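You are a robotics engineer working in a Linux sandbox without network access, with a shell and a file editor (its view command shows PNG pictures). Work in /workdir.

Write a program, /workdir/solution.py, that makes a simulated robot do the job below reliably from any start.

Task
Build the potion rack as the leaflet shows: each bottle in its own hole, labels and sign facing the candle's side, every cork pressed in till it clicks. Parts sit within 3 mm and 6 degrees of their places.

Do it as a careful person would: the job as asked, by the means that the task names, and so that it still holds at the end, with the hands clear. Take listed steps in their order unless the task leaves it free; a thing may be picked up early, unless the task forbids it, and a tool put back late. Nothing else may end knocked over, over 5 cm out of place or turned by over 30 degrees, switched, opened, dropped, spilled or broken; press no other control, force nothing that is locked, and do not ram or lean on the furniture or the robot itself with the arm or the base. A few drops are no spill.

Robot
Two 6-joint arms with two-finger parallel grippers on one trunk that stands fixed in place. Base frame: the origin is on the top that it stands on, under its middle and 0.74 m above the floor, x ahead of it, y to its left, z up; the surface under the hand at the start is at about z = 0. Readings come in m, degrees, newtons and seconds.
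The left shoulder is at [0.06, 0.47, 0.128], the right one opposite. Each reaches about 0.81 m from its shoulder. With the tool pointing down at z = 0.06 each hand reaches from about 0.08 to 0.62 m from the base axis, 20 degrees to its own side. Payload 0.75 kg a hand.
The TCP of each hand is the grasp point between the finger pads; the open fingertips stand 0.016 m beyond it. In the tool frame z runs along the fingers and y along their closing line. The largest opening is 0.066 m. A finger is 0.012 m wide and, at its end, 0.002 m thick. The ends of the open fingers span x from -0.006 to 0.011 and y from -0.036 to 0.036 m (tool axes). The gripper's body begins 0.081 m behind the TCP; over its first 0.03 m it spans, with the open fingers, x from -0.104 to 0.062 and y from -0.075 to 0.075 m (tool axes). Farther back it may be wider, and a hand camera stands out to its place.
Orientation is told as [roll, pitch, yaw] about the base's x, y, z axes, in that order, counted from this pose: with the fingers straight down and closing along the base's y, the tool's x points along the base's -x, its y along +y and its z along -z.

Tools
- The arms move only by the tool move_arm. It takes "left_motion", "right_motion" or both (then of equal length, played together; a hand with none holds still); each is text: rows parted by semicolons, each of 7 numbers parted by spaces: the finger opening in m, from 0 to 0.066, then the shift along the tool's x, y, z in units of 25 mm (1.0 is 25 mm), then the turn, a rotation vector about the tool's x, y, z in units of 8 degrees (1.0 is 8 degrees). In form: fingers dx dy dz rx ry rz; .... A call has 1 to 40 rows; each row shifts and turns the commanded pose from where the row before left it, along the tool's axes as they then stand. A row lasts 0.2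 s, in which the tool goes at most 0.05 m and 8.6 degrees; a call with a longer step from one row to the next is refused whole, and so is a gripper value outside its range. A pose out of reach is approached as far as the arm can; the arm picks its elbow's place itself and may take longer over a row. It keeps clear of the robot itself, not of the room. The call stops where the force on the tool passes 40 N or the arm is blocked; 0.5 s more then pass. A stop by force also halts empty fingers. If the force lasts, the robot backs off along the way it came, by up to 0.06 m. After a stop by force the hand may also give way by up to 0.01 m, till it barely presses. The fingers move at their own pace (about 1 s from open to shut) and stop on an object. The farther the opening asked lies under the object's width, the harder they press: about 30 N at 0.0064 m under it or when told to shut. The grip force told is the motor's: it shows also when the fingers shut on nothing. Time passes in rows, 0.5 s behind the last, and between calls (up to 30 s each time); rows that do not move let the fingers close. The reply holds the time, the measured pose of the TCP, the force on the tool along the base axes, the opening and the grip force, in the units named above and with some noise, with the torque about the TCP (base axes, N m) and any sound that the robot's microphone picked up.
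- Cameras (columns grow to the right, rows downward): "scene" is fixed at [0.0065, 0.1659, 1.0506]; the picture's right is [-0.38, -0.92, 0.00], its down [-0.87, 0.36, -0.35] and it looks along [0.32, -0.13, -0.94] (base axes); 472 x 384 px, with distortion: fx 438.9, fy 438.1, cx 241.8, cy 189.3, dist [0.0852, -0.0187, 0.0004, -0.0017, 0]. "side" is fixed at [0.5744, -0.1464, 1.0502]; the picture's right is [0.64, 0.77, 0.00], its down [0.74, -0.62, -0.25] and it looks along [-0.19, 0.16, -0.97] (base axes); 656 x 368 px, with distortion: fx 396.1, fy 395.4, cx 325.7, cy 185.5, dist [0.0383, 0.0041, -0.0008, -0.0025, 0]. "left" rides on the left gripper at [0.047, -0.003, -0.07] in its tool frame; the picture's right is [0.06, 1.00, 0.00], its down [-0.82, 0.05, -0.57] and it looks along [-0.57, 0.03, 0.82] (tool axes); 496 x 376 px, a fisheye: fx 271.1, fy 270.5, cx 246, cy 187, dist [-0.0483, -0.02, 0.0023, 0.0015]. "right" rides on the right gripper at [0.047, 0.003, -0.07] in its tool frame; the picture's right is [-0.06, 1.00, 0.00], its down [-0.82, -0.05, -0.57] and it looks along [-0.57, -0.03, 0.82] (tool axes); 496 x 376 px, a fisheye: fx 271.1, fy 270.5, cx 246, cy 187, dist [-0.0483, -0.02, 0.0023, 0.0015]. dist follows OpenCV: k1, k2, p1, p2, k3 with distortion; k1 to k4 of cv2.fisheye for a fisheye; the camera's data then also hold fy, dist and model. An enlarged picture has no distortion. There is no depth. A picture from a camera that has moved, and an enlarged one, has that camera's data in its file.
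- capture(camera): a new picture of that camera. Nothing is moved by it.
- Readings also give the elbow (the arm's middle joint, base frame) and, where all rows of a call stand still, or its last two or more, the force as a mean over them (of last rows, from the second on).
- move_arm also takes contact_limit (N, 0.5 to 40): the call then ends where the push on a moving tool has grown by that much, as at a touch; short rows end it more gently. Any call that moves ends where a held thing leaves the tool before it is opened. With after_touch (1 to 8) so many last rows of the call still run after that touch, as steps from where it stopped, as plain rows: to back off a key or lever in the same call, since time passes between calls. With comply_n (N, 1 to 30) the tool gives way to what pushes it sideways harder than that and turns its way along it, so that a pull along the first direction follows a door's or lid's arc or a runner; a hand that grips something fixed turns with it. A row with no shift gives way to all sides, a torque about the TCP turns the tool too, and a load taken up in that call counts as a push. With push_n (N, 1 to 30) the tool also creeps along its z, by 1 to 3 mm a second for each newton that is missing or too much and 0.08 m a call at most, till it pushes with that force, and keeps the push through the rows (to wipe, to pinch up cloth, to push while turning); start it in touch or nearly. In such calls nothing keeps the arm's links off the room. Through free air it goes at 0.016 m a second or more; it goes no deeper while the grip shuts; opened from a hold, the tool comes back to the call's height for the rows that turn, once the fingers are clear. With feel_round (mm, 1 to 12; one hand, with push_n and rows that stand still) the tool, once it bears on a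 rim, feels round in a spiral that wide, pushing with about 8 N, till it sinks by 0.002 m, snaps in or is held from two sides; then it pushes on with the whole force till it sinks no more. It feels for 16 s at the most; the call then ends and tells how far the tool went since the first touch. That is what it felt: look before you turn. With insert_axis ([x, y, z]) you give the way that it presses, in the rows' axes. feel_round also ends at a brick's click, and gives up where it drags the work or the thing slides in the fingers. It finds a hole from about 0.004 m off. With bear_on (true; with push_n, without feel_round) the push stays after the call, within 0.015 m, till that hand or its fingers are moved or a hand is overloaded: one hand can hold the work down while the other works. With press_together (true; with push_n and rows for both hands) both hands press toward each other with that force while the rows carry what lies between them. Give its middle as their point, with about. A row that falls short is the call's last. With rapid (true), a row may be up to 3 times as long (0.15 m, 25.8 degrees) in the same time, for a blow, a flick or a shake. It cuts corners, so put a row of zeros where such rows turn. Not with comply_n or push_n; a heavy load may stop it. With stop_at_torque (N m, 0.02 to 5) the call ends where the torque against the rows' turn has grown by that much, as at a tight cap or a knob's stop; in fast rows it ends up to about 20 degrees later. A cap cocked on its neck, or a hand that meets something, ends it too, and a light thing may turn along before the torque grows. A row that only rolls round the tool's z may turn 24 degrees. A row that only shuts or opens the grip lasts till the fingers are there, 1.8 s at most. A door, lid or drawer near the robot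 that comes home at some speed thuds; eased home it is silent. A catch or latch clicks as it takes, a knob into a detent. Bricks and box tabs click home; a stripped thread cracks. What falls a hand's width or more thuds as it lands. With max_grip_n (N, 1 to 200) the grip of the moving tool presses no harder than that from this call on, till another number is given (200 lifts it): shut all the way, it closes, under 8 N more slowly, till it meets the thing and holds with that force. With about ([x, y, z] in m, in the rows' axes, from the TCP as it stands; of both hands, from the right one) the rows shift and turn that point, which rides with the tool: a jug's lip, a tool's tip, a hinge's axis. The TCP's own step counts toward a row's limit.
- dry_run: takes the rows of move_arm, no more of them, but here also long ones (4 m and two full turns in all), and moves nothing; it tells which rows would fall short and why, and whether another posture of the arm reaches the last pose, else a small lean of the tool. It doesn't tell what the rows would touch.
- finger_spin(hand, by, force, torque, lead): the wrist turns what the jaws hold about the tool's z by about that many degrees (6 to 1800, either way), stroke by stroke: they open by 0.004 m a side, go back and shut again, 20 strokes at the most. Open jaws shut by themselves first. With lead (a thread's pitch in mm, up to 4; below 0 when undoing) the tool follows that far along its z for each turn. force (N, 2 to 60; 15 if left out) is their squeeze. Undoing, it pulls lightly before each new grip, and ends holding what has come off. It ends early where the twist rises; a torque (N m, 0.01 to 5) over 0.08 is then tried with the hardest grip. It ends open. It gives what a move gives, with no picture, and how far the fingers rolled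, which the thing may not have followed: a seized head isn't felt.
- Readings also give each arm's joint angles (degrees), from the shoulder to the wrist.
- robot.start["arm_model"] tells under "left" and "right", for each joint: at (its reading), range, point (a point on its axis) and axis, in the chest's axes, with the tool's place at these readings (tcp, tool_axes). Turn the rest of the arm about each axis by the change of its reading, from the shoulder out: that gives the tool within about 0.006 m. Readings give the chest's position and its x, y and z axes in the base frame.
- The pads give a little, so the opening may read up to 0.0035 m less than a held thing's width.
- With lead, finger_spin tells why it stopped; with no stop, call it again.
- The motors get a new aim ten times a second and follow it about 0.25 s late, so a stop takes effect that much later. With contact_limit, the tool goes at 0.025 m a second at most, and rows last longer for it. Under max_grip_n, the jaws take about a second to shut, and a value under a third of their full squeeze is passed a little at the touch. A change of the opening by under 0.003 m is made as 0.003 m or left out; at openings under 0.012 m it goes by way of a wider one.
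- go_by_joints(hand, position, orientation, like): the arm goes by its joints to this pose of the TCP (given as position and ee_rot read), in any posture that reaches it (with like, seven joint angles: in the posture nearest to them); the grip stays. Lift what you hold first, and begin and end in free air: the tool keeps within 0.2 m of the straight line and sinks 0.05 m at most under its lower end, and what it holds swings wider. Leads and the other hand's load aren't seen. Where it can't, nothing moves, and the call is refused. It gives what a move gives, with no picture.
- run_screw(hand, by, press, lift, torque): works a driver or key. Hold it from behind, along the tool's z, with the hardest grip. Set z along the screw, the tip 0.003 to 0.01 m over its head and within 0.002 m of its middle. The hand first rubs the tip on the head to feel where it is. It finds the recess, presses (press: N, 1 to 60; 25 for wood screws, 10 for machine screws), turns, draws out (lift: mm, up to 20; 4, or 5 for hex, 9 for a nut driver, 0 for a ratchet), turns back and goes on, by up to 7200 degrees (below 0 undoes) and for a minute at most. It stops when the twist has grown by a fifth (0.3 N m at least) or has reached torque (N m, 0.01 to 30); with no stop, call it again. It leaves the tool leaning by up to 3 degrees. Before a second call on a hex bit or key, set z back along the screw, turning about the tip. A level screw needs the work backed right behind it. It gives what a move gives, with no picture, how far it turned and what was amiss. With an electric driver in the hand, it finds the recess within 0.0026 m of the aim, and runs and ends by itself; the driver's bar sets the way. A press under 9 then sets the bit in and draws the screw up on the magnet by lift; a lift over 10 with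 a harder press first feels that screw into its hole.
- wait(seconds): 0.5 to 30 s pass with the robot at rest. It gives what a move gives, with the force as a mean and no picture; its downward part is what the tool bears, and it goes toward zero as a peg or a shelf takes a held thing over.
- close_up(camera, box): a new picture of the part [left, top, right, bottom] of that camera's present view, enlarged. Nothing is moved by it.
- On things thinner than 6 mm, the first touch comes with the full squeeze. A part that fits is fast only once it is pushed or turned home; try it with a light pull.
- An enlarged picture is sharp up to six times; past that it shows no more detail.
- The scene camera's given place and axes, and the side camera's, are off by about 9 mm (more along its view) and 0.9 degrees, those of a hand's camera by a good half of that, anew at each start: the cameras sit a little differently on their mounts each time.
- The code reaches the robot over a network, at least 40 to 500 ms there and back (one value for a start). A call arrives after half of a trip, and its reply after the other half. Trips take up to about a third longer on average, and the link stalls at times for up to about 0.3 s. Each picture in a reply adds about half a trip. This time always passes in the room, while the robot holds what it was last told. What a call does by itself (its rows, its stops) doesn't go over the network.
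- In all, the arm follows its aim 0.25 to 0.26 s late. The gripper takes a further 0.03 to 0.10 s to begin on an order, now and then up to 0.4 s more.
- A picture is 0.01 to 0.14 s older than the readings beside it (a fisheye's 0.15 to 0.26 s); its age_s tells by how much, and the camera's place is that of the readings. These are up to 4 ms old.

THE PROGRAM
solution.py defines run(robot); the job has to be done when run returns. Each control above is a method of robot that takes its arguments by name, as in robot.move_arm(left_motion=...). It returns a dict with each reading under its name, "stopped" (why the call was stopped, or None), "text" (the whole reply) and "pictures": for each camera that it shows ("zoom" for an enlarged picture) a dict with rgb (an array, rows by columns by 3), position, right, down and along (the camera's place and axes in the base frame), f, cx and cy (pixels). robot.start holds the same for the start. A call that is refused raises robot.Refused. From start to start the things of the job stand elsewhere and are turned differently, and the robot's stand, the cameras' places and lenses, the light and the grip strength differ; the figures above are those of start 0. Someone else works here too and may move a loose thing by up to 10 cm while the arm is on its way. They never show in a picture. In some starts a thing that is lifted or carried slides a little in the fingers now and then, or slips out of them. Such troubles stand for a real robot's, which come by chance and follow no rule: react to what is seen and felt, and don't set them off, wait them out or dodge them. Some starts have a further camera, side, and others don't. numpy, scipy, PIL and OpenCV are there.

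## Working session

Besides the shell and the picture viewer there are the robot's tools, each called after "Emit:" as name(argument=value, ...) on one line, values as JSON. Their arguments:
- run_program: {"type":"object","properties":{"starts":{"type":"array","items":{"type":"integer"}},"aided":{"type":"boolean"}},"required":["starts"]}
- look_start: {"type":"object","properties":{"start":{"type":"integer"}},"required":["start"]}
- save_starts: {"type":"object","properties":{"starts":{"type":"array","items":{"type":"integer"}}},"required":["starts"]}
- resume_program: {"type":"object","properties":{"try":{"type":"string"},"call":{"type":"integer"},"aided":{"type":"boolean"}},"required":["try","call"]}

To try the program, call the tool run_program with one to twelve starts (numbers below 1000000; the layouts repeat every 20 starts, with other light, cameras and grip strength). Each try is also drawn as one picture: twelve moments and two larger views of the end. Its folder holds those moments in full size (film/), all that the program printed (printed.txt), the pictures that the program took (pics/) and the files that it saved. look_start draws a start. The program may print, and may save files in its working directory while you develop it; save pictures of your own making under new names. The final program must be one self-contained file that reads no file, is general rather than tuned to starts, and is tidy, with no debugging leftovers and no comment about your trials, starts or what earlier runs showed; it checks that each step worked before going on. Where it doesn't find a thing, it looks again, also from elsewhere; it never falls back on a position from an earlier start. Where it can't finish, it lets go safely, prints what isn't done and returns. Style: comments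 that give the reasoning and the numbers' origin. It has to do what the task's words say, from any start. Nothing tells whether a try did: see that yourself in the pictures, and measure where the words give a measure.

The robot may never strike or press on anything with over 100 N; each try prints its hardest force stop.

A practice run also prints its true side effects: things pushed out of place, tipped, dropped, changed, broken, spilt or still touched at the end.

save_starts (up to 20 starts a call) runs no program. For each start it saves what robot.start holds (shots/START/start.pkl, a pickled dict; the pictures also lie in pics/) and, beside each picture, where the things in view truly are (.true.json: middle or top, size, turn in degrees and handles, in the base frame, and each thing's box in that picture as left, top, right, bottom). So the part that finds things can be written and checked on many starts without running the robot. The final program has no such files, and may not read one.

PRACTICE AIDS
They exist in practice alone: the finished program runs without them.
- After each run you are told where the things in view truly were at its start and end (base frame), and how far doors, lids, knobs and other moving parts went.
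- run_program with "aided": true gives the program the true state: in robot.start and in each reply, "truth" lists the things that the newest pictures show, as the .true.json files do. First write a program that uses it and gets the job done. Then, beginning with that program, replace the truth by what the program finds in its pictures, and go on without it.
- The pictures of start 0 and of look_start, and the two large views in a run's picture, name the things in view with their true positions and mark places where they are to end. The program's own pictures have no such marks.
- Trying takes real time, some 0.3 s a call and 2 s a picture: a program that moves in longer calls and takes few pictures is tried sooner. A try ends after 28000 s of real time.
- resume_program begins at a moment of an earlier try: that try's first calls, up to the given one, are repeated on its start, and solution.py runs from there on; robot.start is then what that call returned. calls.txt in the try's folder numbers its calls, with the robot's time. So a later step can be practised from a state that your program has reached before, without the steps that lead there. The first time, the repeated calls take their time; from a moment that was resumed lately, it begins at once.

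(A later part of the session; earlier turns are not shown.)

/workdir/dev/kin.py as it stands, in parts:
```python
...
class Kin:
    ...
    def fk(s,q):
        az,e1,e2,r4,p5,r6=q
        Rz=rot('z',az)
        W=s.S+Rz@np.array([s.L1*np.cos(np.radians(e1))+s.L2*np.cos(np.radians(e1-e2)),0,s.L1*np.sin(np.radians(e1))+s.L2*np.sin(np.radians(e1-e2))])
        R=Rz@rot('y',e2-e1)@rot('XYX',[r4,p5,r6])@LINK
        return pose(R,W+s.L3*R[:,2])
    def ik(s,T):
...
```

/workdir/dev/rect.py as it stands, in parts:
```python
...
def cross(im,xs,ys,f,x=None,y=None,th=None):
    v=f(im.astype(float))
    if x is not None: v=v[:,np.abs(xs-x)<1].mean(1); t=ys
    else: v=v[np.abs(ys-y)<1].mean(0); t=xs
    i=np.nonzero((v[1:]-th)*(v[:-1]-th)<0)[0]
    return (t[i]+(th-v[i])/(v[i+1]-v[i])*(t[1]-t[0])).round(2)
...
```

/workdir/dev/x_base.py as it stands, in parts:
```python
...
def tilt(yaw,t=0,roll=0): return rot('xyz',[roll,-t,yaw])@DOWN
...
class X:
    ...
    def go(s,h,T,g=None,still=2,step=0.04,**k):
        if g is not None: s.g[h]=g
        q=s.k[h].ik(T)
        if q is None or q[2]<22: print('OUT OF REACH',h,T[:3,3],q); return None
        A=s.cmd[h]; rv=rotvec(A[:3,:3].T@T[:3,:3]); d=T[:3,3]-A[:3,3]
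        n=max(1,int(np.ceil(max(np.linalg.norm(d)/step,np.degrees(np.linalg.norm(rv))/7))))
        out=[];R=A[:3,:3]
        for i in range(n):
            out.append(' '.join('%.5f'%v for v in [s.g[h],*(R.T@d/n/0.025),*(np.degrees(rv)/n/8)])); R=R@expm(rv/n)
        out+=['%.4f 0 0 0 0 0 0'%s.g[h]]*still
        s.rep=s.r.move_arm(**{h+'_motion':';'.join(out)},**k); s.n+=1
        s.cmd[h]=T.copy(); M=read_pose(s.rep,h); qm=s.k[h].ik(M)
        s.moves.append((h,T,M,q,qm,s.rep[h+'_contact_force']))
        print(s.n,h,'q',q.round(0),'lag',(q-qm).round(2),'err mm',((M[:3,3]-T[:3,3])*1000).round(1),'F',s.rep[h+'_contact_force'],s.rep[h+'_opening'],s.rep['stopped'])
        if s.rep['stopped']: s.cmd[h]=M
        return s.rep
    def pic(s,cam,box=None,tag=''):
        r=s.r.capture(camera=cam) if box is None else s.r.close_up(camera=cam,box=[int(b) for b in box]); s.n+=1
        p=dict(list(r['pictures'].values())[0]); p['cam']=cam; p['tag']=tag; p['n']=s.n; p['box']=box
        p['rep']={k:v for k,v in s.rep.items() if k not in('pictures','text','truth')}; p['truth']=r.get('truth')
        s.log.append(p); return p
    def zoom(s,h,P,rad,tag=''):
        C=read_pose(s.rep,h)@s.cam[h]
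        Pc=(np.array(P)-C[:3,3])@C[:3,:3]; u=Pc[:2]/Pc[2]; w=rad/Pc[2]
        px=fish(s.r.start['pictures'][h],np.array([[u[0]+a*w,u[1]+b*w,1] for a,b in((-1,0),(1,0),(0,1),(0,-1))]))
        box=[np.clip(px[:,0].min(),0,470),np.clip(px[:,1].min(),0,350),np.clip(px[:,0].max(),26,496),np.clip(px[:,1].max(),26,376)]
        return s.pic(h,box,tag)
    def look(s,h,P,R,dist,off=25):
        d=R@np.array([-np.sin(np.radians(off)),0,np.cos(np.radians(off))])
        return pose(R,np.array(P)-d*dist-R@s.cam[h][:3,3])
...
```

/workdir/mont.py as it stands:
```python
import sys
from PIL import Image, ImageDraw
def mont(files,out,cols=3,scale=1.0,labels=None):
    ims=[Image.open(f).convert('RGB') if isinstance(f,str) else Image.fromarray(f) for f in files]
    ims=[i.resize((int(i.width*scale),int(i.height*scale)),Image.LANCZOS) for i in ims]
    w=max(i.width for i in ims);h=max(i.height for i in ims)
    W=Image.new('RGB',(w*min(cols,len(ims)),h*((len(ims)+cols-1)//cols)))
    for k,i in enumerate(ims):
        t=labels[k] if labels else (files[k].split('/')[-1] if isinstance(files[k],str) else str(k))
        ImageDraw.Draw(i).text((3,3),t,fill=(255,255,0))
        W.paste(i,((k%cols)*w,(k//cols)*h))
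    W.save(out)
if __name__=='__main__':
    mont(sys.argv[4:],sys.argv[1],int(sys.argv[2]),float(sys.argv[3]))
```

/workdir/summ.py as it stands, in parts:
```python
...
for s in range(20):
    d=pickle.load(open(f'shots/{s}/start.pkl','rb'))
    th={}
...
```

View /workdir/pics/m.png

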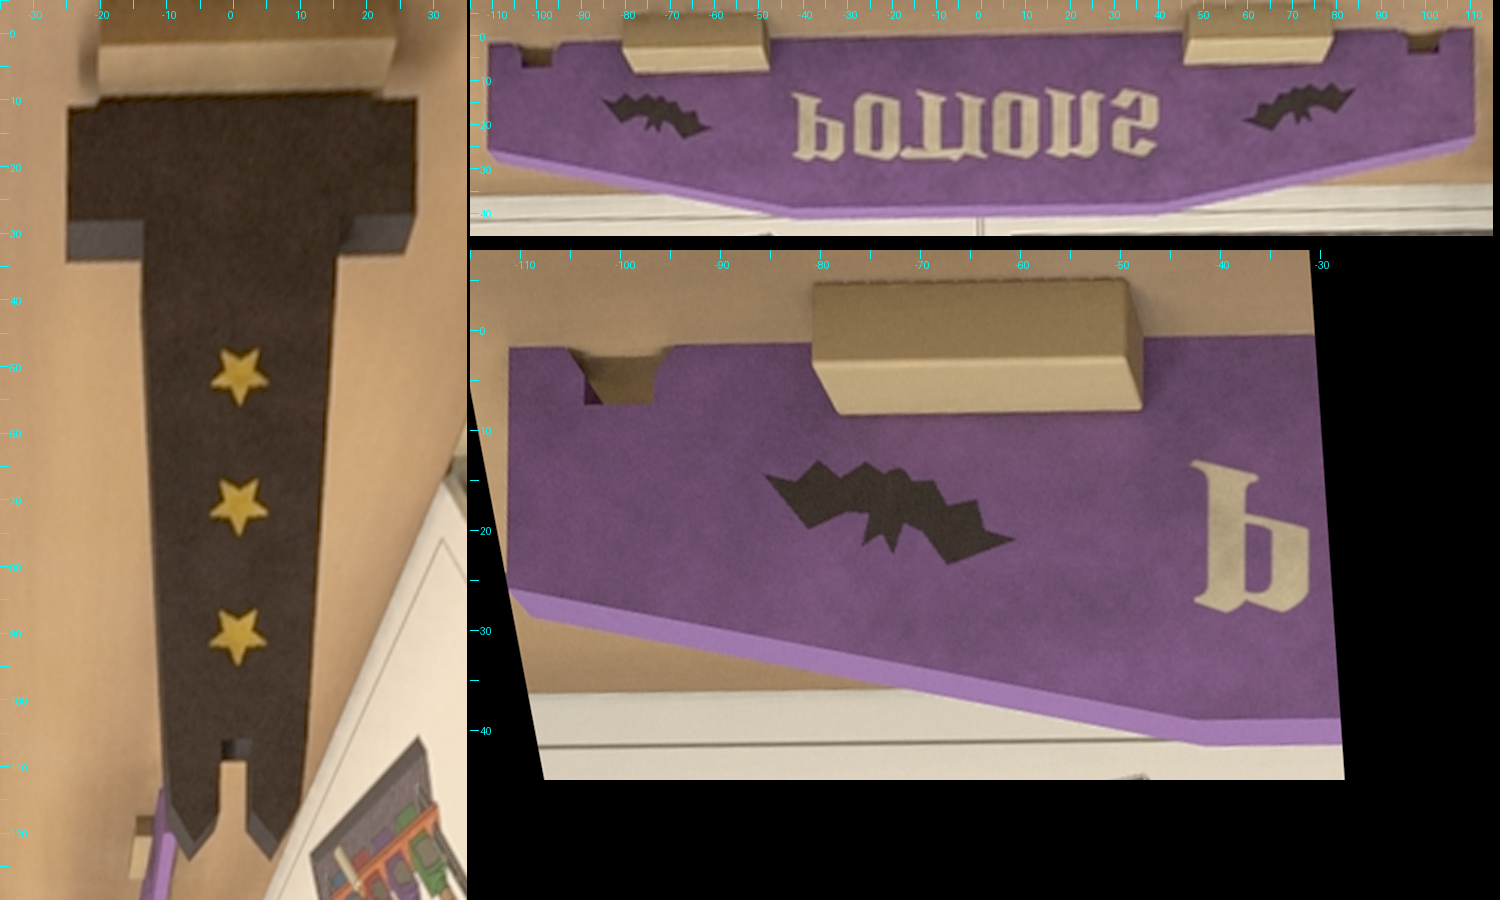

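```bash
cd /workdir; mkdir -p src; cat > src/10_math.py <<'E'
import cv2
import numpy as np
from scipy.spatial import ConvexHull
from scipy.spatial.transform import Rotation

MM = 0.001
EX, EY, EZ = np.eye(3)
DOWN = np.diag([-1.0, 1.0, -1.0])       # the tool's axes at roll = pitch = yaw = 0


# ------------------------------------------------------------------ poses (4 x 4 matrices)

def rot(axes, degrees):
    return Rotation.from_euler(axes, degrees, degrees=True).as_matrix()


def turn(vector):
    return Rotation.from_rotvec(vector).as_matrix()


def rotvec(R):
    return Rotation.from_matrix(R).as_rotvec()


def unit(v):
    return v / np.maximum(np.linalg.norm(v, axis=-1, keepdims=True), 1e-12)


def pose(R=np.eye(3), p=(0, 0, 0)):
    T = np.eye(4)
    T[:3, :3], T[:3, 3] = R, p
    return T


def shift(x=0.0, y=0.0, z=0.0):
    return pose(p=(x, y, z))


def inv(T):
    return pose(T[:3, :3].T, -T[:3, :3].T @ T[:3, 3])


def apply(T, points):
    return np.asarray(points, float) @ T[:3, :3].T + T[:3, 3]


def nudge(T, d):
    """T turned by d[:3] about its own origin and shifted by d[3:], both in the outer frame's axes."""
    return pose(turn(d[:3]) @ T[:3, :3], T[:3, 3] + d[3:])


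def gap(A, B):
    """The d with nudge(B, d) == A."""
    return np.r_[rotvec(A[:3, :3] @ B[:3, :3].T), A[:3, 3] - B[:3, 3]]


def blend(A, B, t):
    return nudge(A, gap(B, A) * t)


def skew(v):
    return np.array([[0, -v[2], v[1]], [v[2], 0, -v[0]], [-v[1], v[0], 0]])


def spread(degrees, mm):
    """A pose covariance from standard deviations: one or three for the turn, one or three for the shift."""
    return np.diag(np.r_[np.radians(degrees) * np.ones(3), np.multiply(mm, MM) * np.ones(3)] ** 2)


def tilt_of(T):
    """Degrees between a pose's z and the vertical."""
    return np.degrees(np.arccos(np.clip(T[2, 2], -1, 1)))

E
cat > src/20_shapes.py <<'E'

# ------------------------------------------------------------------ shapes

class Shape:
    """A part as the cameras see it: its edges, each with the normals of its two faces, and convex solids that
    hide what lies behind them. It is built in mm and kept in m."""

    def __init__(self, tone=None):
        self.tone = tone                # the colour expected just inside its outline
        self.rows, self.solids, self.corners = [], [], []

    def edge(self, a, b, n1, n2, smooth=False, toned=True):
        self.rows.append(np.r_[np.multiply(a, MM), np.multiply(b, MM), n1, n2, smooth, toned])

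    def solid(self, points):
        points = np.array(points, float) * MM
        self.solids.append(np.unique(ConvexHull(points).equations.round(6), axis=0))
        self.corners.append(points)
        return self

    def loft(self, low, high, smooth=False, rims=(True, True), toned=True):
        """The wall between two outlines that run anticlockwise seen from the high side (clockwise for a hole)."""
        low, high = np.array(low, float), np.array(high, float)
        low2, high2 = np.roll(low, -1, 0), np.roll(high, -1, 0)
        normals = unit(np.cross(low2 - low + high2 - high, high - low + high2 - low2))
        axis = unit(np.cross(low, low2).sum(0) + np.cross(high, high2).sum(0))
        axis *= np.sign(axis @ (high - low).mean(0))
        for i, n in enumerate(normals):
            self.edge(low[i], high[i], normals[i - 1], n, smooth, toned)
            if rims[0]:
                self.edge(low[i], low2[i], n, -axis, False, toned)
            if rims[1]:
                self.edge(high[i], high2[i], n, axis, False, toned)
        return self

    def plate(self, outline, z0, z1, axes=np.eye(3), solid=True, **options):
        """An outline drawn out from z0 to z1; the rows of axes are the directions of its x, y and z."""
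        low, high = (np.c_[outline, np.full(len(outline), z)] @ axes for z in (z0, z1))
        if solid:
            self.solid(np.r_[low, high])
        return self.loft(low, high, **options)

    def lathe(self, r0, z0, r1, z1, **options):
        low, high = np.c_[circle(r0), np.full(32, z0)], np.c_[circle(r1), np.full(32, z1)]
        return self.solid(np.r_[low[::2], high[::2]]).loft(low, high, smooth=True, **options)

    def done(self):
        self.edges = np.array(self.rows)
        self.points = np.concatenate(self.corners)
        self.middle = (self.points.min(0) + self.points.max(0)) / 2
        self.radius = np.linalg.norm(self.points - self.middle, axis=1).max()
        return self

    def hides(self, eye, points, margin):
        """Which of the points lie behind a solid grown by margin; eye and points are in the shape's frame."""
        hidden = np.zeros(len(points), bool)
        for planes in self.solids:
            outside = planes[:, :3] @ eye + planes[:, 3] - margin
            rate = (points - eye) @ planes[:, :3].T
            at = -outside / np.where(np.abs(rate) < 1e-12, 1e-12, rate)
            enter = np.where(rate < 0, at, 0).max(1)
            hidden |= enter < np.where(rate >= 0, at, 1).min(1).clip(max=1)
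        return hidden

    def distance(self, points):
        """How far each point lies outside the shape (a little less than that off its corners)."""
        return np.min([(points @ planes[:, :3].T + planes[:, 3]).max(1) for planes in self.solids], axis=0)


def circle(r, x=0.0, y=0.0):
    a = np.arange(32) * np.pi / 16
    return np.c_[x + r * np.cos(a), y + r * np.sin(a)]


def rect(half_x, half_y, x=0.0, y=0.0):
    return np.array([(-1, -1), (1, -1), (1, 1), (-1, 1)]) * (half_x, half_y) + (x, y)


def mirrored(half):
    """An anticlockwise outline from its right half, given from the bottom up."""
    half = np.array(half, float)
    return np.r_[half, half[::-1] * (-1, 1)]

E
cat dev/kin.py dev/x_base.py > solution.py; cat >> solution.py <<'E'
def main(x):
    rng=np.random.default_rng(1)
    P=[t for t in x.r.start['truth'] if 'plinth' in t['name']][0]['centre']; P=np.array(P)+[-0.03,0,0.006]
    x.go('left',pose(tilt(0),[0.25,0.3,0.22]))
    for h,sg in(('right',-1),('left',1)):
        k=x.k[h]
        T=pose(tilt(0,10),[P[0]-0.04,P[1]+sg*0.09,0.15]); x.go(h,T)
        for g in(0.066,0.03,0.012):
            x.go(h,T,g=g,still=6); x.pic(h,[110,100,390,300],'fingers')
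        x.go(h,T,g=0.066,still=5)
        q0=k.ik(T)
        for a in list(np.arange(0,3.1,.5))+list(np.arange(2.5,-3.1,-.5))+list(np.arange(-2.5,0.1,.5)):
            x.go(h,k.fk(q0+a*np.array([1,1,1,1,1,1])),still=1)
            if a%1==0: x.zoom(h,P,0.14,'hyst')
        n=0
        while n<14:
            yaw=rng.uniform(-100,100); R=tilt(yaw,rng.uniform(-5,35),rng.uniform(-15,15))
            T=x.look(h,P+[0,sg*0.05,0],R,rng.uniform(0.22,0.3),rng.uniform(5,18)); q=k.ik(T)
            if q is None or q[2]<35 or T[2,3]<0.14 or abs(q[5])>160 or q[4]<25 or T[0,3]>0.38: continue
            x.go(h,T); x.zoom(h,P,0.15,'pose'); n+=1
        x.go(h,pose(tilt(0),[0.25,sg*0.3,0.22]))
E
sed -i 's/^        print(s.n,h/        if 0: print(s.n,h/' solution.py
```

```text
(no output)
```

Emit:
run_program(starts=[0,2,7], aided=true)

```text
start 0: the program ran to its end; ended at 165 s after 151 calls; force stops 0; side effects: none; picture: runs/007_start0/film.png
truly, at the start (base frame, m): rack end middle [0.46, 0.275, 0.069], turned -90.0 degrees; rack end middle [0.46, -0.305, 0.069], turned -90.0 degrees; holed shelf middle [0.237, -0.015, 0.018], turned -90.0 degrees; potion bottle middle [0.574, 0.299, 0.033], turned -45.0 degrees; potion bottle middle [0.211, -0.394, 0.033], turned -139.0 degrees; potion bottle middle [0.264, 0.26, 0.041], turned 153.0 degrees; potion bottle middle [0.486, -0.163, 0.041], turned -86.0 degrees; potions sign middle [0.47, -0.015, 0.027], turned -90.0 degrees; resin candle middle [0.563, -0.291, 0.03], turned 22.0 degrees; cork stopper middle [0.171, -0.088, 0.01], turned 13.0 degrees; cork stopper middle [0.219, -0.275, 0.018], turned 14.0 degrees; cork stopper middle [0.374, 0.2, 0.018], turned 121.0 degrees; cork stopper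 middle [0.305, -0.228, 0.018], turned 58.0 degrees; potion rack plinth middle [0.335, -0.015, 0.015], turned -90.0 degrees; potion project board middle [0.355, -0.015, 0.008], turned -90.0 degrees; potion leaflet middle [0.616, -0.015, 0.133], turned -90.0 degrees
truly, at the end (base frame, m): rack end middle [0.46, 0.275, 0.069], turned -90.0 degrees; rack end middle [0.46, -0.305, 0.069], turned -90.0 degrees; holed shelf middle [0.237, -0.015, 0.018], turned -90.0 degrees; potion bottle middle [0.574, 0.299, 0.033], turned -45.0 degrees; potion bottle middle [0.211, -0.394, 0.033], turned -139.0 degrees; potion bottle middle [0.264, 0.26, 0.041], turned 153.0 degrees; potion bottle middle [0.486, -0.163, 0.041], turned -86.0 degrees; potions sign middle [0.47, -0.015, 0.027], turned -90.0 degrees; resin candle middle [0.563, -0.291, 0.03], turned 22.0 degrees; cork stopper middle [0.171, -0.088, 0.01], turned 13.0 degrees; cork stopper middle [0.219, -0.275, 0.018], turned 14.0 degrees; cork stopper middle [0.374, 0.2, 0.018], turned 121.0 degrees; cork stopper middle [0.305, -0.228, 0.018], turned 58.0 degrees; cotton napkin middle [0.354, -0.488, 0.023], its own corners [[0.36, -0.498, 0.001], [0.314, -0.585, 0.001], [0.379, -0.514, 0.001], [0.401, -0.366, 0.001]], 21% lying open; purple t-shirt middle [0.333, 0.479, 0.032], its own corners (two of the hem, then the upper outer ends) [[0.254, 0.475, 0.001], [0.326, 0.483, 0.001], [0.382, 0.381, 0.001], [0.278, 0.556, 0.001]], the middle of its top edge [0.417, 0.457, 0.005], 20% lying open; potion rack plinth middle [0.335, -0.015, 0.015], turned -90.0 degrees

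start 2: the program ran to its end; ended at 184 s after 151 calls; force stops 0; side effects: none; picture: runs/007_start2/film.png
truly, at the start (base frame, m): rack end middle [0.41, 0.225, 0.069], turned -90.0 degrees; rack end middle [0.41, -0.355, 0.069], turned -90.0 degrees; holed shelf middle [0.187, -0.065, 0.018], turned -90.0 degrees; potion bottle middle [0.545, 0.264, 0.033], turned 115.0 degrees; potion bottle middle [0.277, -0.384, 0.041], turned -90.0 degrees; potion bottle middle [0.407, 0.13, 0.041], turned -55.0 degrees; potion bottle middle [0.092, -0.14, 0.033], turned -40.0 degrees; potions sign middle [0.42, -0.065, 0.027], turned -90.0 degrees; resin candle middle [0.343, -0.345, 0.038], turned -7.0 degrees; cork stopper middle [0.205, 0.262, 0.018], turned -107.0 degrees; cork stopper middle [0.444, -0.321, 0.018], turned 57.0 degrees; cork stopper middle [0.255, 0.087, 0.018], turned 158.0 degrees; cork stopper middle [0.353, -0.188, 0.018], turned -80.0 degrees; potion rack plinth middle [0.285, -0.065, 0.015], turned -90.0 degrees; potion project board middle [0.305, -0.065, 0.008], turned -90.0 degrees; potion leaflet middle [0.566, -0.065, 0.133], turned -90.0 degrees
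truly, at the end (base frame, m): rack end middle [0.41, 0.225, 0.069], turned -90.0 degrees; rack end middle [0.41, -0.355, 0.069], turned -90.0 degrees; holed shelf middle [0.187, -0.065, 0.018], turned -90.0 degrees; potion bottle middle [0.545, 0.264, 0.033], turned 115.0 degrees; potion bottle middle [0.277, -0.384, 0.041], turned -90.0 degrees; potion bottle middle [0.407, 0.13, 0.041], turned -55.0 degrees; potion bottle middle [0.092, -0.14, 0.033], turned -40.0 degrees; potions sign middle [0.42, -0.065, 0.027], turned -90.0 degrees; resin candle middle [0.343, -0.345, 0.038], turned -7.0 degrees; cork stopper middle [0.205, 0.262, 0.018], turned -107.0 degrees; cork stopper middle [0.444, -0.321, 0.018], turned 57.0 degrees; cork stopper middle [0.255, 0.087, 0.018], turned 158.0 degrees; cork stopper middle [0.353, -0.188, 0.018], turned -80.0 degrees; purple t-shirt middle [0.283, 0.429, 0.032], its own corners (two of the hem, then the upper outer ends) [[0.204, 0.425, 0.001], [0.276, 0.433, 0.001], [0.332, 0.331, 0.001], [0.228, 0.506, 0.001]], the middle of its top edge [0.367, 0.407, 0.005], 20% lying open; cotton napkin middle [0.304, -0.538, 0.023], its own corners [[0.31, -0.548, 0.001], [0.264, -0.635, 0.001], [0.329, -0.564, 0.001], [0.351, -0.416, 0.001]], 21% lying open; potion rack plinth middle [0.285, -0.065, 0.015], turned -90.0 degrees

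start 7: the program ran to its end; ended at 195 s after 151 calls; force stops 0; side effects: none; picture: runs/007_start7/film.png
truly, at the start (base frame, m): rack end middle [0.46, 0.275, 0.069], turned -90.0 degrees; rack end middle [0.46, -0.305, 0.069], turned -90.0 degrees; holed shelf middle [0.237, -0.015, 0.018], turned -90.0 degrees; potion bottle middle [0.384, 0.239, 0.041], turned 141.0 degrees; potion bottle middle [0.285, -0.192, 0.041], turned 148.0 degrees; potion bottle middle [0.393, 0.16, 0.041], turned -156.0 degrees; potion bottle middle [0.394, -0.314, 0.041], turned -43.0 degrees; potions sign middle [0.47, -0.015, 0.027], turned -90.0 degrees; resin candle middle [0.269, -0.331, 0.038], turned 27.0 degrees; cork stopper middle [0.272, 0.133, 0.018], turned 15.0 degrees; cork stopper middle [0.406, -0.111, 0.018], turned 142.0 degrees; cork stopper middle [0.558, 0.299, 0.01], turned -95.0 degrees; cork stopper middle [0.125, -0.102, 0.01], turned -164.0 degrees; potion rack plinth middle [0.335, -0.015, 0.015], turned -90.0 degrees; potion project board middle [0.355, -0.015, 0.008], turned -90.0 degrees; potion leaflet middle [0.616, -0.015, 0.133], turned -90.0 degrees
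truly, at the end (base frame, m): rack end middle [0.46, 0.275, 0.069], turned -90.0 degrees; rack end middle [0.46, -0.305, 0.069], turned -90.0 degrees; holed shelf middle [0.237, -0.015, 0.018], turned -90.0 degrees; potion bottle middle [0.384, 0.239, 0.041], turned 141.0 degrees; potion bottle middle [0.285, -0.192, 0.041], turned 148.0 degrees; potion bottle middle [0.393, 0.16, 0.041], turned -156.0 degrees; potion bottle middle [0.394, -0.314, 0.041], turned -43.0 degrees; potions sign middle [0.47, -0.015, 0.027], turned -90.0 degrees; resin candle middle [0.269, -0.331, 0.038], turned 27.0 degrees; cork stopper middle [0.272, 0.133, 0.018], turned 15.0 degrees; cork stopper middle [0.406, -0.111, 0.018], turned 142.0 degrees; cork stopper middle [0.558, 0.299, 0.01], turned -95.0 degrees; cork stopper middle [0.125, -0.102, 0.01], turned -164.0 degrees; cotton napkin middle [0.354, -0.488, 0.023], its own corners [[0.36, -0.498, 0.001], [0.314, -0.584, 0.001], [0.379, -0.514, 0.001], [0.401, -0.366, 0.001]], 21% lying open; purple t-shirt middle [0.333, 0.479, 0.032], its own corners (two of the hem, then the upper outer ends) [[0.254, 0.475, 0.001], [0.326, 0.483, 0.001], [0.382, 0.381, 0.001], [0.278, 0.556, 0.001]], the middle of its top edge [0.417, 0.457, 0.005], 20% lying open; potion rack plinth middle [0.335, -0.015, 0.015], turned -90.0 degrees
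```

```bash
cd /workdir; cat > src/40_vision.py <<'E'

# ------------------------------------------------------------------ fitting shapes to pictures

OPPONENT = np.array([[1 / 3, 1 / 3, 1 / 3], [1, -1, 0], [0.5, 0.5, -1]], np.float32)


class View:
    """An enlarged (so undistorted) picture, and the pose of its camera in the frame that the fits are made in."""

    def __init__(self, picture, T, white=(1, 1, 1)):
        self.f, self.centre = picture["f"], np.array([picture["cx"], picture["cy"]]) - 0.5
        self.rgb = picture["rgb"].astype(np.float32) / np.float32(white)
        self.size = np.array(self.rgb.shape[1::-1])
        self.colour = cv2.GaussianBlur(self.rgb, (0, 0), 0.6) @ OPPONENT.T
        self.T, self.tones = T, {}

    def project(self, points):
        local = apply(inv(self.T), points)
        return local[..., :2] / np.maximum(local[..., 2:], 1e-3) * self.f + self.centre

    def depth(self, point):
        return (point - self.T[:3, 3]) @ self.T[:3, 2]

    def ray(self, pixel):
        pixel = np.asarray(pixel, float)
        return np.concatenate([(pixel - self.centre) / self.f, np.ones(pixel.shape[:-1] + (1,))], -1) @ self.T[:3, :3].T

    def at_height(self, pixel, z):
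        ray = self.ray(pixel)
        return self.T[:3, 3] + ray * (z - self.T[2, 3]) / ray[..., 2:]

    def inside(self, pixels, border=0):
        return np.all((pixels >= border) & (pixels <= self.size - 1 - border), axis=-1)

    def tone(self, name):
        """How well each pixel has that colour, from 0 to 1."""
        if name not in self.tones:
            self.tones[name] = tone_map(cv2.GaussianBlur(self.rgb, (0, 0), 1.0), name)
        return self.tones[name]


def sample(image, pixels):
    pixels = np.asarray(pixels, np.float32)
    flat = pixels.reshape(len(pixels), -1, 2)
    values = cv2.remap(image, flat[..., 0], flat[..., 1], cv2.INTER_LINEAR, borderMode=cv2.BORDER_REPLICATE)
    return values.reshape(pixels.shape[:-1] + image.shape[2:])


def unseen(view, points, others, margin=1.5 * MM):
    """Which points lie behind one of the others, a list of (shape, pose)."""
    hidden = np.zeros(len(points), bool)
    eye, rays = view.T[:3, 3], unit(points - view.T[:3, 3])
    for shape, T in others:
        to_middle = apply(T, shape.middle) - eye
        near = np.linalg.norm(np.cross(rays, to_middle), axis=1) < shape.radius + 2 * margin
        if near.any():
            hidden[near] |= shape.hides(apply(inv(T), eye), apply(inv(T), points[near]), margin)
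    return hidden


class Outline:
    """Points along those edges of a shape that a view shows."""

    def __init__(self, view, shape, T, others=(), count=260):
        E = shape.edges
        eye = apply(inv(T), view.T[:3, 3])
        front1, front2 = (np.sum((eye - E[:, :3]) * E[:, k:k + 3], 1) > 0 for k in (6, 9))
        a, b = view.project(apply(T, E[:, :3])), view.project(apply(T, E[:, 3:6]))
        ahead = np.minimum(view.depth(apply(T, E[:, :3])), view.depth(apply(T, E[:, 3:6]))) > 0.01
        shown = ahead & ((front1 != front2) | (front1 & (E[:, 12] == 0)))
        length = np.where(shown, np.linalg.norm(b - a, axis=1), 0)
        ends = np.cumsum(length)
        along = np.arange(2.0, ends[-1], np.clip(ends[-1] / count, 3.0, 9.0))
        i = np.searchsorted(ends, along)
        t = 1 - (ends[i] - along) / length[i]
        local = E[i, :3] + t[:, None] * (E[i, 3:6] - E[i, :3])
        raised = local + 0.3 * MM * unit(E[i, 6:9] + E[i, 9:12])
        pixels = view.project(apply(T, local))
        keep = view.inside(pixels, 3) & ~shape.hides(eye, raised, -0.05 * MM)
        keep[keep] = ~unseen(view, apply(T, raised[keep]), others)
        i, self.local, self.pixels = i[keep], local[keep], pixels[keep]
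        normal = unit(b - a)[i][:, ::-1] * (1, -1)
        outward = view.project(apply(T, raised[keep])) - self.pixels
        self.normal = normal * np.where(np.sum(normal * outward, 1) < 0, -1, 1)[:, None]
        self.rim = (front1 != front2)[i]                       # on the silhouette, as against a crease
        self.toned = (E[i, 13] > 0) & (shape.tone is not None)
        self.view, self.shape, self.index, self.t = view, shape, i, t[keep]

    def __len__(self):
        return len(self.local)

    def slopes(self, T):
        """How far each point moves along its normal, in pixels, for a nudge of the pose."""
        points = apply(T, self.local)
        local = apply(inv(self.view.T), points)
        z = local[:, 2:]
        across = np.c_[self.normal, -np.sum(self.normal * local[:, :2], 1, keepdims=True) / z] * self.view.f / z
        across = across @ self.view.T[:3, :3].T
        return np.c_[np.cross(points - T[:3, 3], across), across]

    def evidence(self, reach):
        """For each point and each whole-pixel offset along its normal, how much it looks like that edge (0 to 1),
        and the offset refined to a part of a pixel. Averaging along the edge mutes stripes and dots."""
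        steps = np.arange(-reach - 2, reach + 3)
        line = self.pixels[:, None] + steps[:, None] * self.normal[:, None]
        tangent = self.normal[:, None, ::-1] * (1, -1)
        profile = sum(sample(self.view.colour, line + k * tangent) for k in (-2.5, -1.2, 0, 1.2, 2.5)) / 5
        step = np.linalg.norm(profile[:, 2:] - profile[:, :-2], axis=2)
        before, peak, after = step[:, :-2], step[:, 1:-1], step[:, 2:]
        contrast = peak / (profile[:, 2:-2, 0] + 25)
        score = contrast ** 2 / (contrast ** 2 + 0.06 ** 2) * (peak >= before) * (peak > after)
        if self.toned.any():
            tone = self.view.tone(self.shape.tone)
            inner, outer = (sample(tone, line[:, 2:-2] + k * self.normal[:, None]) for k in (-2.5, 2.5))
            fits = np.where(self.rim[:, None], inner * (1 - 0.6 * outer), 0.5 * np.minimum(inner, outer))
            score *= np.where(self.toned[:, None], fits, 1)
        fine = 0.5 * (after - before) / np.maximum(2 * peak - before - after, 1e-6)
        return score * self.view.inside(line[:, 2:-2], 1), steps[2:-2] + fine.clip(-0.5, 0.5)

    def slide(self, reach):
        """The shift in the picture, within reach pixels, at which the edges are best met, and how well."""
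        score = self.evidence(int(reach * 1.42) + 2)[0].astype(np.float32)
        score = cv2.GaussianBlur(cv2.dilate(score, np.ones((1, 3))), (7, 1), 1.2)
        grid = np.arange(-reach, reach + 1, 1 + reach // 30)
        shifts = np.stack(np.meshgrid(grid, grid), -1).reshape(-1, 2)
        columns = np.rint(self.normal @ shifts.T).astype(int) + score.shape[1] // 2
        total = np.take_along_axis(score, columns, 1).mean(0) * (1 - 0.1 * np.sum(shifts ** 2, 1) / reach ** 2)
        return shifts[total.argmax()], total.max()


class Fit:
    """A shape's pose from the edges in some views. info is what the pictures alone tell about it (an inverse
    covariance), support the share of the silhouette that was found where the pose puts it."""

    def __init__(self, shape, guess, cov, views, others=(), start=None, widths=(5.0, 3.0, 2.0, 1.3, 1.0)):
        self.T, self.info, self.pull = (guess if start is None else start), np.zeros((6, 6)), np.zeros(6)
        self.support, self.count, self.cov = 0.0, 0, cov
        prior = np.linalg.inv(cov)
        for width in widths:
            self.outlines = [o for o in (Outline(v, shape, self.T, others) for v in views) if len(o) >= 8]
            if not self.outlines:
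                self.support = 0.0
                return
            J, offset, weight = (np.concatenate(x) for x in zip(*(self.match(o, width) for o in self.outlines)))
            off, d = gap(self.T, guess), np.zeros(6)
            for _ in range(4):
                # Neighbouring points err together, so each counts as if it were good to 1.5 pixels only.
                w = weight / (1 + ((offset - J @ d) / (0.6 * width)) ** 2) / 1.5 ** 2
                self.info = J.T @ (J * w[:, None])
                d = np.linalg.solve(self.info + prior, J.T @ (w * offset) - prior @ off)
            self.T, left = nudge(self.T, d), offset - J @ d
            self.pull, self.cov = J.T @ (w * left), np.linalg.inv(self.info + prior)
            rim = np.concatenate([o.rim for o in self.outlines])
            self.found = (weight > 0.2) & (np.abs(left) < 1.5)
            self.count, self.support = int(self.found.sum()), self.found[rim].sum() / max(rim.sum(), 12)

    def match(self, outline, width):
        score, offset = outline.evidence(int(2.5 * width) + 1)
        best = np.argmax(score * np.exp(-0.5 * (offset / (1.5 * width)) ** 2), 1)
        rows = np.arange(len(best))
        return outline.slopes(self.T), offset[rows, best], score[rows, best]


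def locate(shape, guess, cov, views, others=(), starts=None, keep=2):
    """Fit a shape whose pose is known only roughly: first slide each starting pose over the first picture, as far
    as cov allows, then refine the most promising ones."""
    view, slid = views[0], []
    for T in starts or [guess]:
        outline = Outline(view, shape, T, others, 160)
        if len(outline) >= 8:
            J = outline.slopes(T)
            wander = np.sqrt(np.percentile(np.sum(J[:, 3:] @ cov[3:, 3:] * J[:, 3:], 1), 80))
            pixels, score = outline.slide(int(np.clip(2.5 * wander, 6, 110)))
            depth = view.depth(apply(T, outline.local.mean(0)))
            slid.append((score, pose(T[:3, :3], T[:3, 3] + view.T[:3, :2] @ pixels * depth / view.f), T))
    slid.sort(key=lambda s: -s[0])
    fits = [Fit(shape, T, cov, views, others, start) for _, start, T in slid[:keep] + [(0, guess, guess)]]
    return max(fits, key=lambda fit: fit.support)

E
cat > src/30_parts.py <<'E'
def tone_map(rgb,name): return np.ones(rgb.shape[:2],'f4')
def plinth_shape():
    s = Shape().plate(rect(42, 118), -13, 0)
    for hole in (rect(18.2, 3.2, 12, 97), rect(18.2, 3.2, 12, -97), circle(8.3, -29, -62)):
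        s.loft(np.c_[hole[::-1], np.full(len(hole), -0.01)], np.c_[hole[::-1], np.zeros(len(hole))], True, (False, True), False)
    return s.done()
def shelf_shape():
    s = Shape().plate(rect(27, 108), -4, 0, solid=False)
    holes = [(15.4, 3.4, -97)] + [(15.5, 15.5, y) for y in (-69, -23, 23, 69)] + [(15.4, 3.4, 97)]
    for half_x, half_y, y in holes:
        s.plate(rect(half_x, half_y, 0, y)[::-1], -4, 0, solid=False)
    return s
E
cat > dev/lib.py <<'E'
import glob,pickle,json,sys,os
sys.path.insert(0,'/workdir')
import numpy as np
np.set_printoptions(precision=4,suppress=True,linewidth=200)
for _f in sorted(glob.glob('/workdir/src/*.py')): exec(compile(open(_f).read(),_f,'exec'))
from mont import mont
def campose(c): return pose(np.array([c['right'],c['down'],c['along']]).T,c['position'])
def draw(view,fits,scale=1):
    im=np.clip(view.rgb,0,255).astype('u1').copy()
    if scale!=1: im=cv2.resize(im,None,fx=scale,fy=scale,interpolation=cv2.INTER_CUBIC)
    for f in fits:
        k=0
        for o in f.outlines:
            if o.view is view:
                for p,ok in zip(view.project(apply(f.T,o.local)),f.found[k:k+len(o)]):
                    cv2.circle(im,tuple(((p+.5)*scale*8-4).astype(int).tolist()),8,(0,255,0) if ok else (255,0,255),-1,cv2.LINE_AA,3)
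            k+=len(o)
    return im
E
cat > dev/a1.py <<'E'
from lib import *
import kin,time
PL=plinth_shape()
out={}
for run in sorted(glob.glob('runs/007*')):
    D=pickle.load(open(run+'/log.pkl','rb')); P=[t for t in D['start']['truth'] if 'plinth' in t['name']][0]['centre']
    TP=shift(P[0],P[1],0.021); ims=[]; res=[]; t0=time.time()
    for c in D['pics']:
        if c['tag']=='fingers': continue
        v=View(c,campose(c)); f=locate(PL,TP,spread(3,12),[v]); 
        f=Fit(PL,f.T,spread(10,50),[v],widths=(2,1.3,1))
        C=TP@inv(f.T)@v.T
        res.append(dict(h=c['cam'],tag=c['tag'],C=C,Cread=v.T,rep=c['rep'],sup=f.support,cov=f.cov,fT=f.T))
        if c['tag']=='pose': ims.append(draw(v,[f]))
    out[run]=(D['start'],res,D['moves'],TP); print(run,time.time()-t0,[round(r['sup'],2) for r in res])
mont(ims[::3][:8],'pics/m.png',4,0.8)
pickle.dump(out,open('dev/a1.pkl','wb'))
E
python3 dev/a1.py | sed 's/np.float64//g; s/[()]//g'
```

```text
runs/007_start0 1.740828514099121 [0.84, 0.83, 0.8, 0.69, 0.73, 0.84, 0.84, 0.88, 0.89, 0.84, 0.89, 0.86, 0.87, 0.79, 0.85, 0.86, 0.82, 0.76, 0.81, 0.82, 0.61, 0.83, 0.79, 0.75, 0.74, 0.81, 0.81, 0.65, 0.53, 0.53, 0.54, 0.56, 0.62, 0.62, 0.62, 0.82, 0.8, 0.81, 0.88, 0.65, 0.93, 0.6, 0.85, 0.99, 0.99, 1.0, 0.9, 0.52, 1.0, 0.61, 0.73, 0.79, 0.65, 0.87]
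runs/007_start2 1.4461479187011719 [0.75, 0.76, 0.72, 0.51, 0.72, 0.75, 0.71, 0.72, 0.69, 0.7, 0.72, 0.71, 0.73, 0.77, 0.66, 0.65, 0.57, 0.65, 0.72, 0.76, 0.98, 0.61, 0.76, 0.84, 0.66, 0.66, 0.85, 0.62, 0.59, 0.54, 0.57, 0.55, 0.52, 0.65, 0.65, 0.61, 0.55, 0.65, 0.62, 0.55, 0.93, 0.93, 0.69, 0.99, 0.99, 0.9, 0.83, 0.93, 0.62, 0.55, 0.71, 0.85, 0.59, 0.92]
runs/007_start7 1.5530645847320557 [0.89, 0.89, 0.88, 0.8, 0.86, 0.89, 0.9, 0.94, 0.97, 0.99, 0.95, 0.94, 0.82, 0.87, 1.0, 0.89, 0.97, 0.92, 0.88, 0.92, 0.78, 0.91, 0.88, 0.99, 0.97, 0.96, 0.88, 0.9, 0.92, 0.92, 0.94, 0.94, 0.94, 0.9, 0.88, 0.83, 0.81, 0.83, 0.86, 0.87, 0.79, 1.0, 0.85, 0.98, 0.75, 0.8, 0.95, 0.76, 0.93, 0.76, 1.0, 0.92, 0.93, 1.0]
```

View /workdir/pics/m.png

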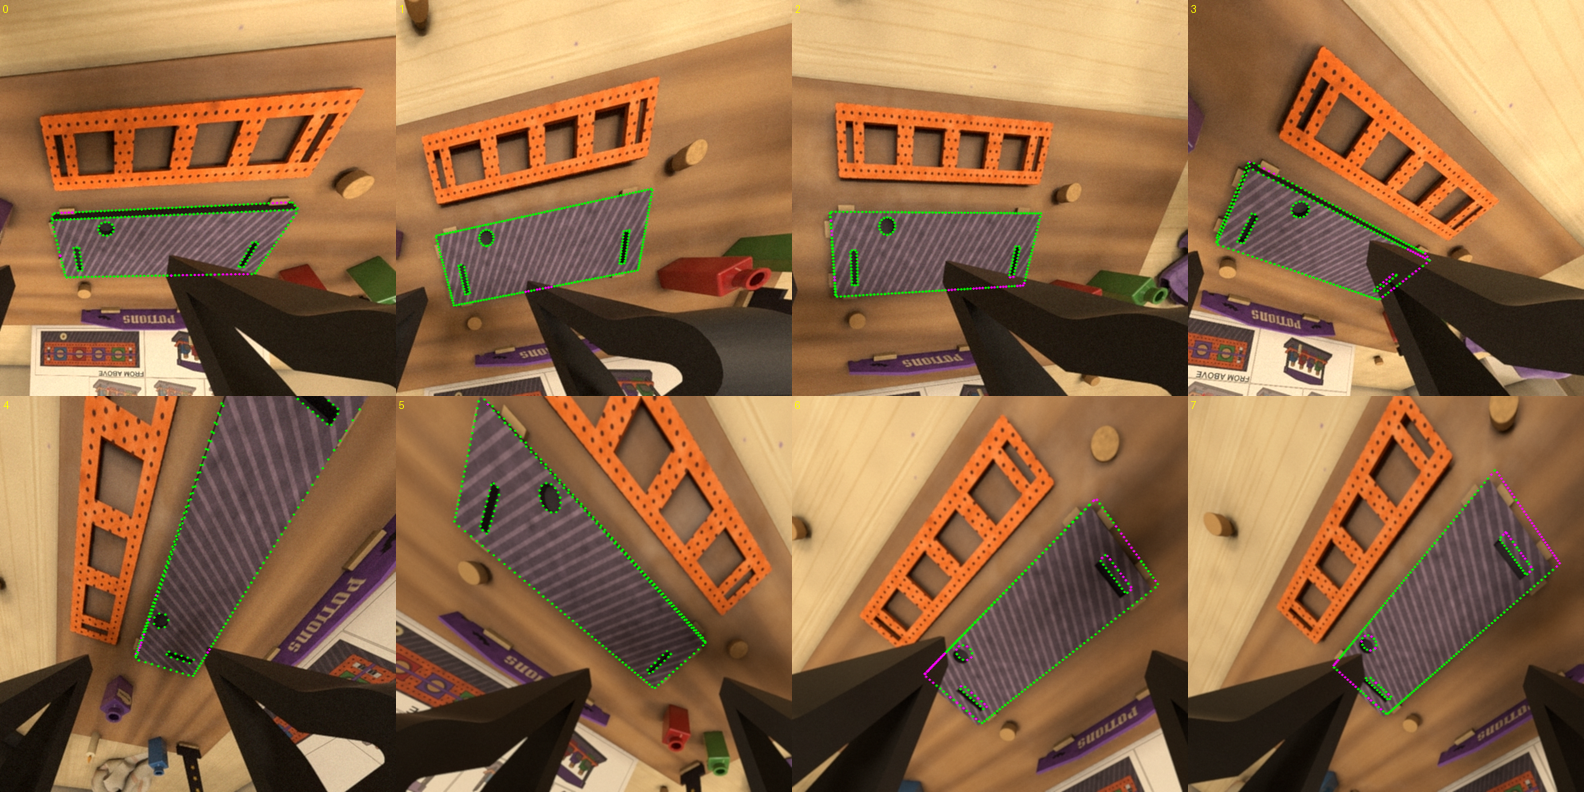

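```bash
cd /workdir; cat > dev/col.py <<'E'
from lib import *
from collections import defaultdict
S=defaultdict(list); W=[]
def lc(c): c=np.asarray(c,float)+4; return np.array([np.log(c[...,0]/c[...,1]),np.log(c[...,2]/c[...,1]),np.log(c.mean(-1))]).T
def fishp(c,P):
    L=apply(inv(campose(c)),P)
    K=np.array([[c['f'],0,c['cx']],[0,c['fy'],c['cy']],[0,0,1.]])
    if c['model']=='fisheye': return cv2.fisheye.projectPoints(L[None],np.zeros(3),np.zeros(3),K,np.array(c['dist']))[0][0]
    return cv2.projectPoints(L,np.zeros(3),np.zeros(3),K,np.array(c['dist']))[0][:,0]
for s in range(20):
    d=pickle.load(open(f'shots/{s}/start.pkl','rb'))
    for cam,c in d['pictures'].items():
        th=json.load(open(f'shots/{s}/pics/000_{cam}.true.json'))['things']; im=c['rgb']
        P=[t for t in th if 'plinth' in t['name']]
        if not P: continue
        P=np.array(P[0]['centre']); g=np.stack(np.meshgrid(np.linspace(-.13,.17,30),np.linspace(-.31,.31,60),[-0.007]),-1).reshape(-1,3)+P
        px=np.rint(fishp(c,g)).astype(int); ok=(px>=0).all(1)&(px<im.shape[1::-1]).all(1); col=im[px[ok,1],px[ok,0]]
        l=lc(col); k=(l[:,0]>0.15)&(l[:,0]<0.65)&(l[:,1]<-0.2)&(l[:,2]>3.8); ref=np.median(col[k],0); W.append(np.r_[lc(ref),cam in('left','right')])
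        n=im/ref*np.array([150,100,60.])
        for t in th:
            if 'box' not in t: continue
            x0,y0,x1,y1=t['box']; w,h=x1-x0,y1-y0
            if x0<0 or y0<0 or x1>im.shape[1] or y1>im.shape[0] or min(w,h)<8: continue
            r=n[y0+h//4:y1-h//4+1,x0+w//4:x1-w//4+1].reshape(-1,3)
            if t['name'] in('potion bottle','cork stopper','resin candle'):
                m=lc(np.median(r,0)); nm=t['name']
                if 'bottle' in nm: nm='red' if m[0]>0.8 else 'blue' if m[0]<-0.1 and m[1]>0 else 'green' if m[0]<-0.1 else 'purple' if m[1]>0.15 else 'other'
                S[nm].append(lc(r[::max(1,len(r)//20)]))
            elif cam in('left','right') or 1: S[t['name']].append(lc(r[::max(1,len(r)//60)]))
W=np.array(W); print('board ref u,v,logL: pct',np.percentile(W[W[:,3]==1,:3],[0,10,50,90,100],axis=0).T, np.percentile(W[W[:,3]==0,:3],[0,10,50,90,100],axis=0).T)
im=np.full((900,1100,3),255,'u1')
cols={'red':(255,0,0),'blue':(0,0,255),'green':(0,160,0),'purple':(200,0,255),'cork stopper':(140,70,0),'resin candle':(200,200,0),'holed shelf':(255,150,0),'potion rack plinth':(90,90,90),'potions sign':(255,120,200),'rack end':(0,0,0)}
for k,c in cols.items():
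    for p in np.concatenate(S[k])[::2 if ' ' not in k else 3]: cv2.circle(im,(int(450+p[0]*300),int(400-p[1]*300)),1,c,-1)
for u in np.arange(-1.5,2.1,.5):
    cv2.line(im,(int(450+u*300),0),(int(450+u*300),900),(200,200,200)); cv2.putText(im,'%.1f'%u,(int(450+u*300),12),0,.4,(0,0,0))
    cv2.line(im,(0,int(400-u*300)),(1100,int(400-u*300)),(200,200,200)); cv2.putText(im,'%.1f'%u,(0,int(400-u*300)),0,.4,(0,0,0))
mont([im],'pics/m.png',1,0.85)
E
python3 dev/col.py
```

```text
board ref u,v,logL: pct [[ 0.3037  0.331   0.36    0.3825  0.5153]
 [-0.5766 -0.5115 -0.4873 -0.4509 -0.4314]
 [ 4.5397  4.5839  4.6484  4.7559  4.8777]] [[ 0.2564  0.3039  0.347   0.3829  0.4206]
 [-0.5213 -0.4963 -0.4664 -0.4319 -0.3902]
 [ 4.4228  4.5894  4.6712  4.7911  4.8777]]
```

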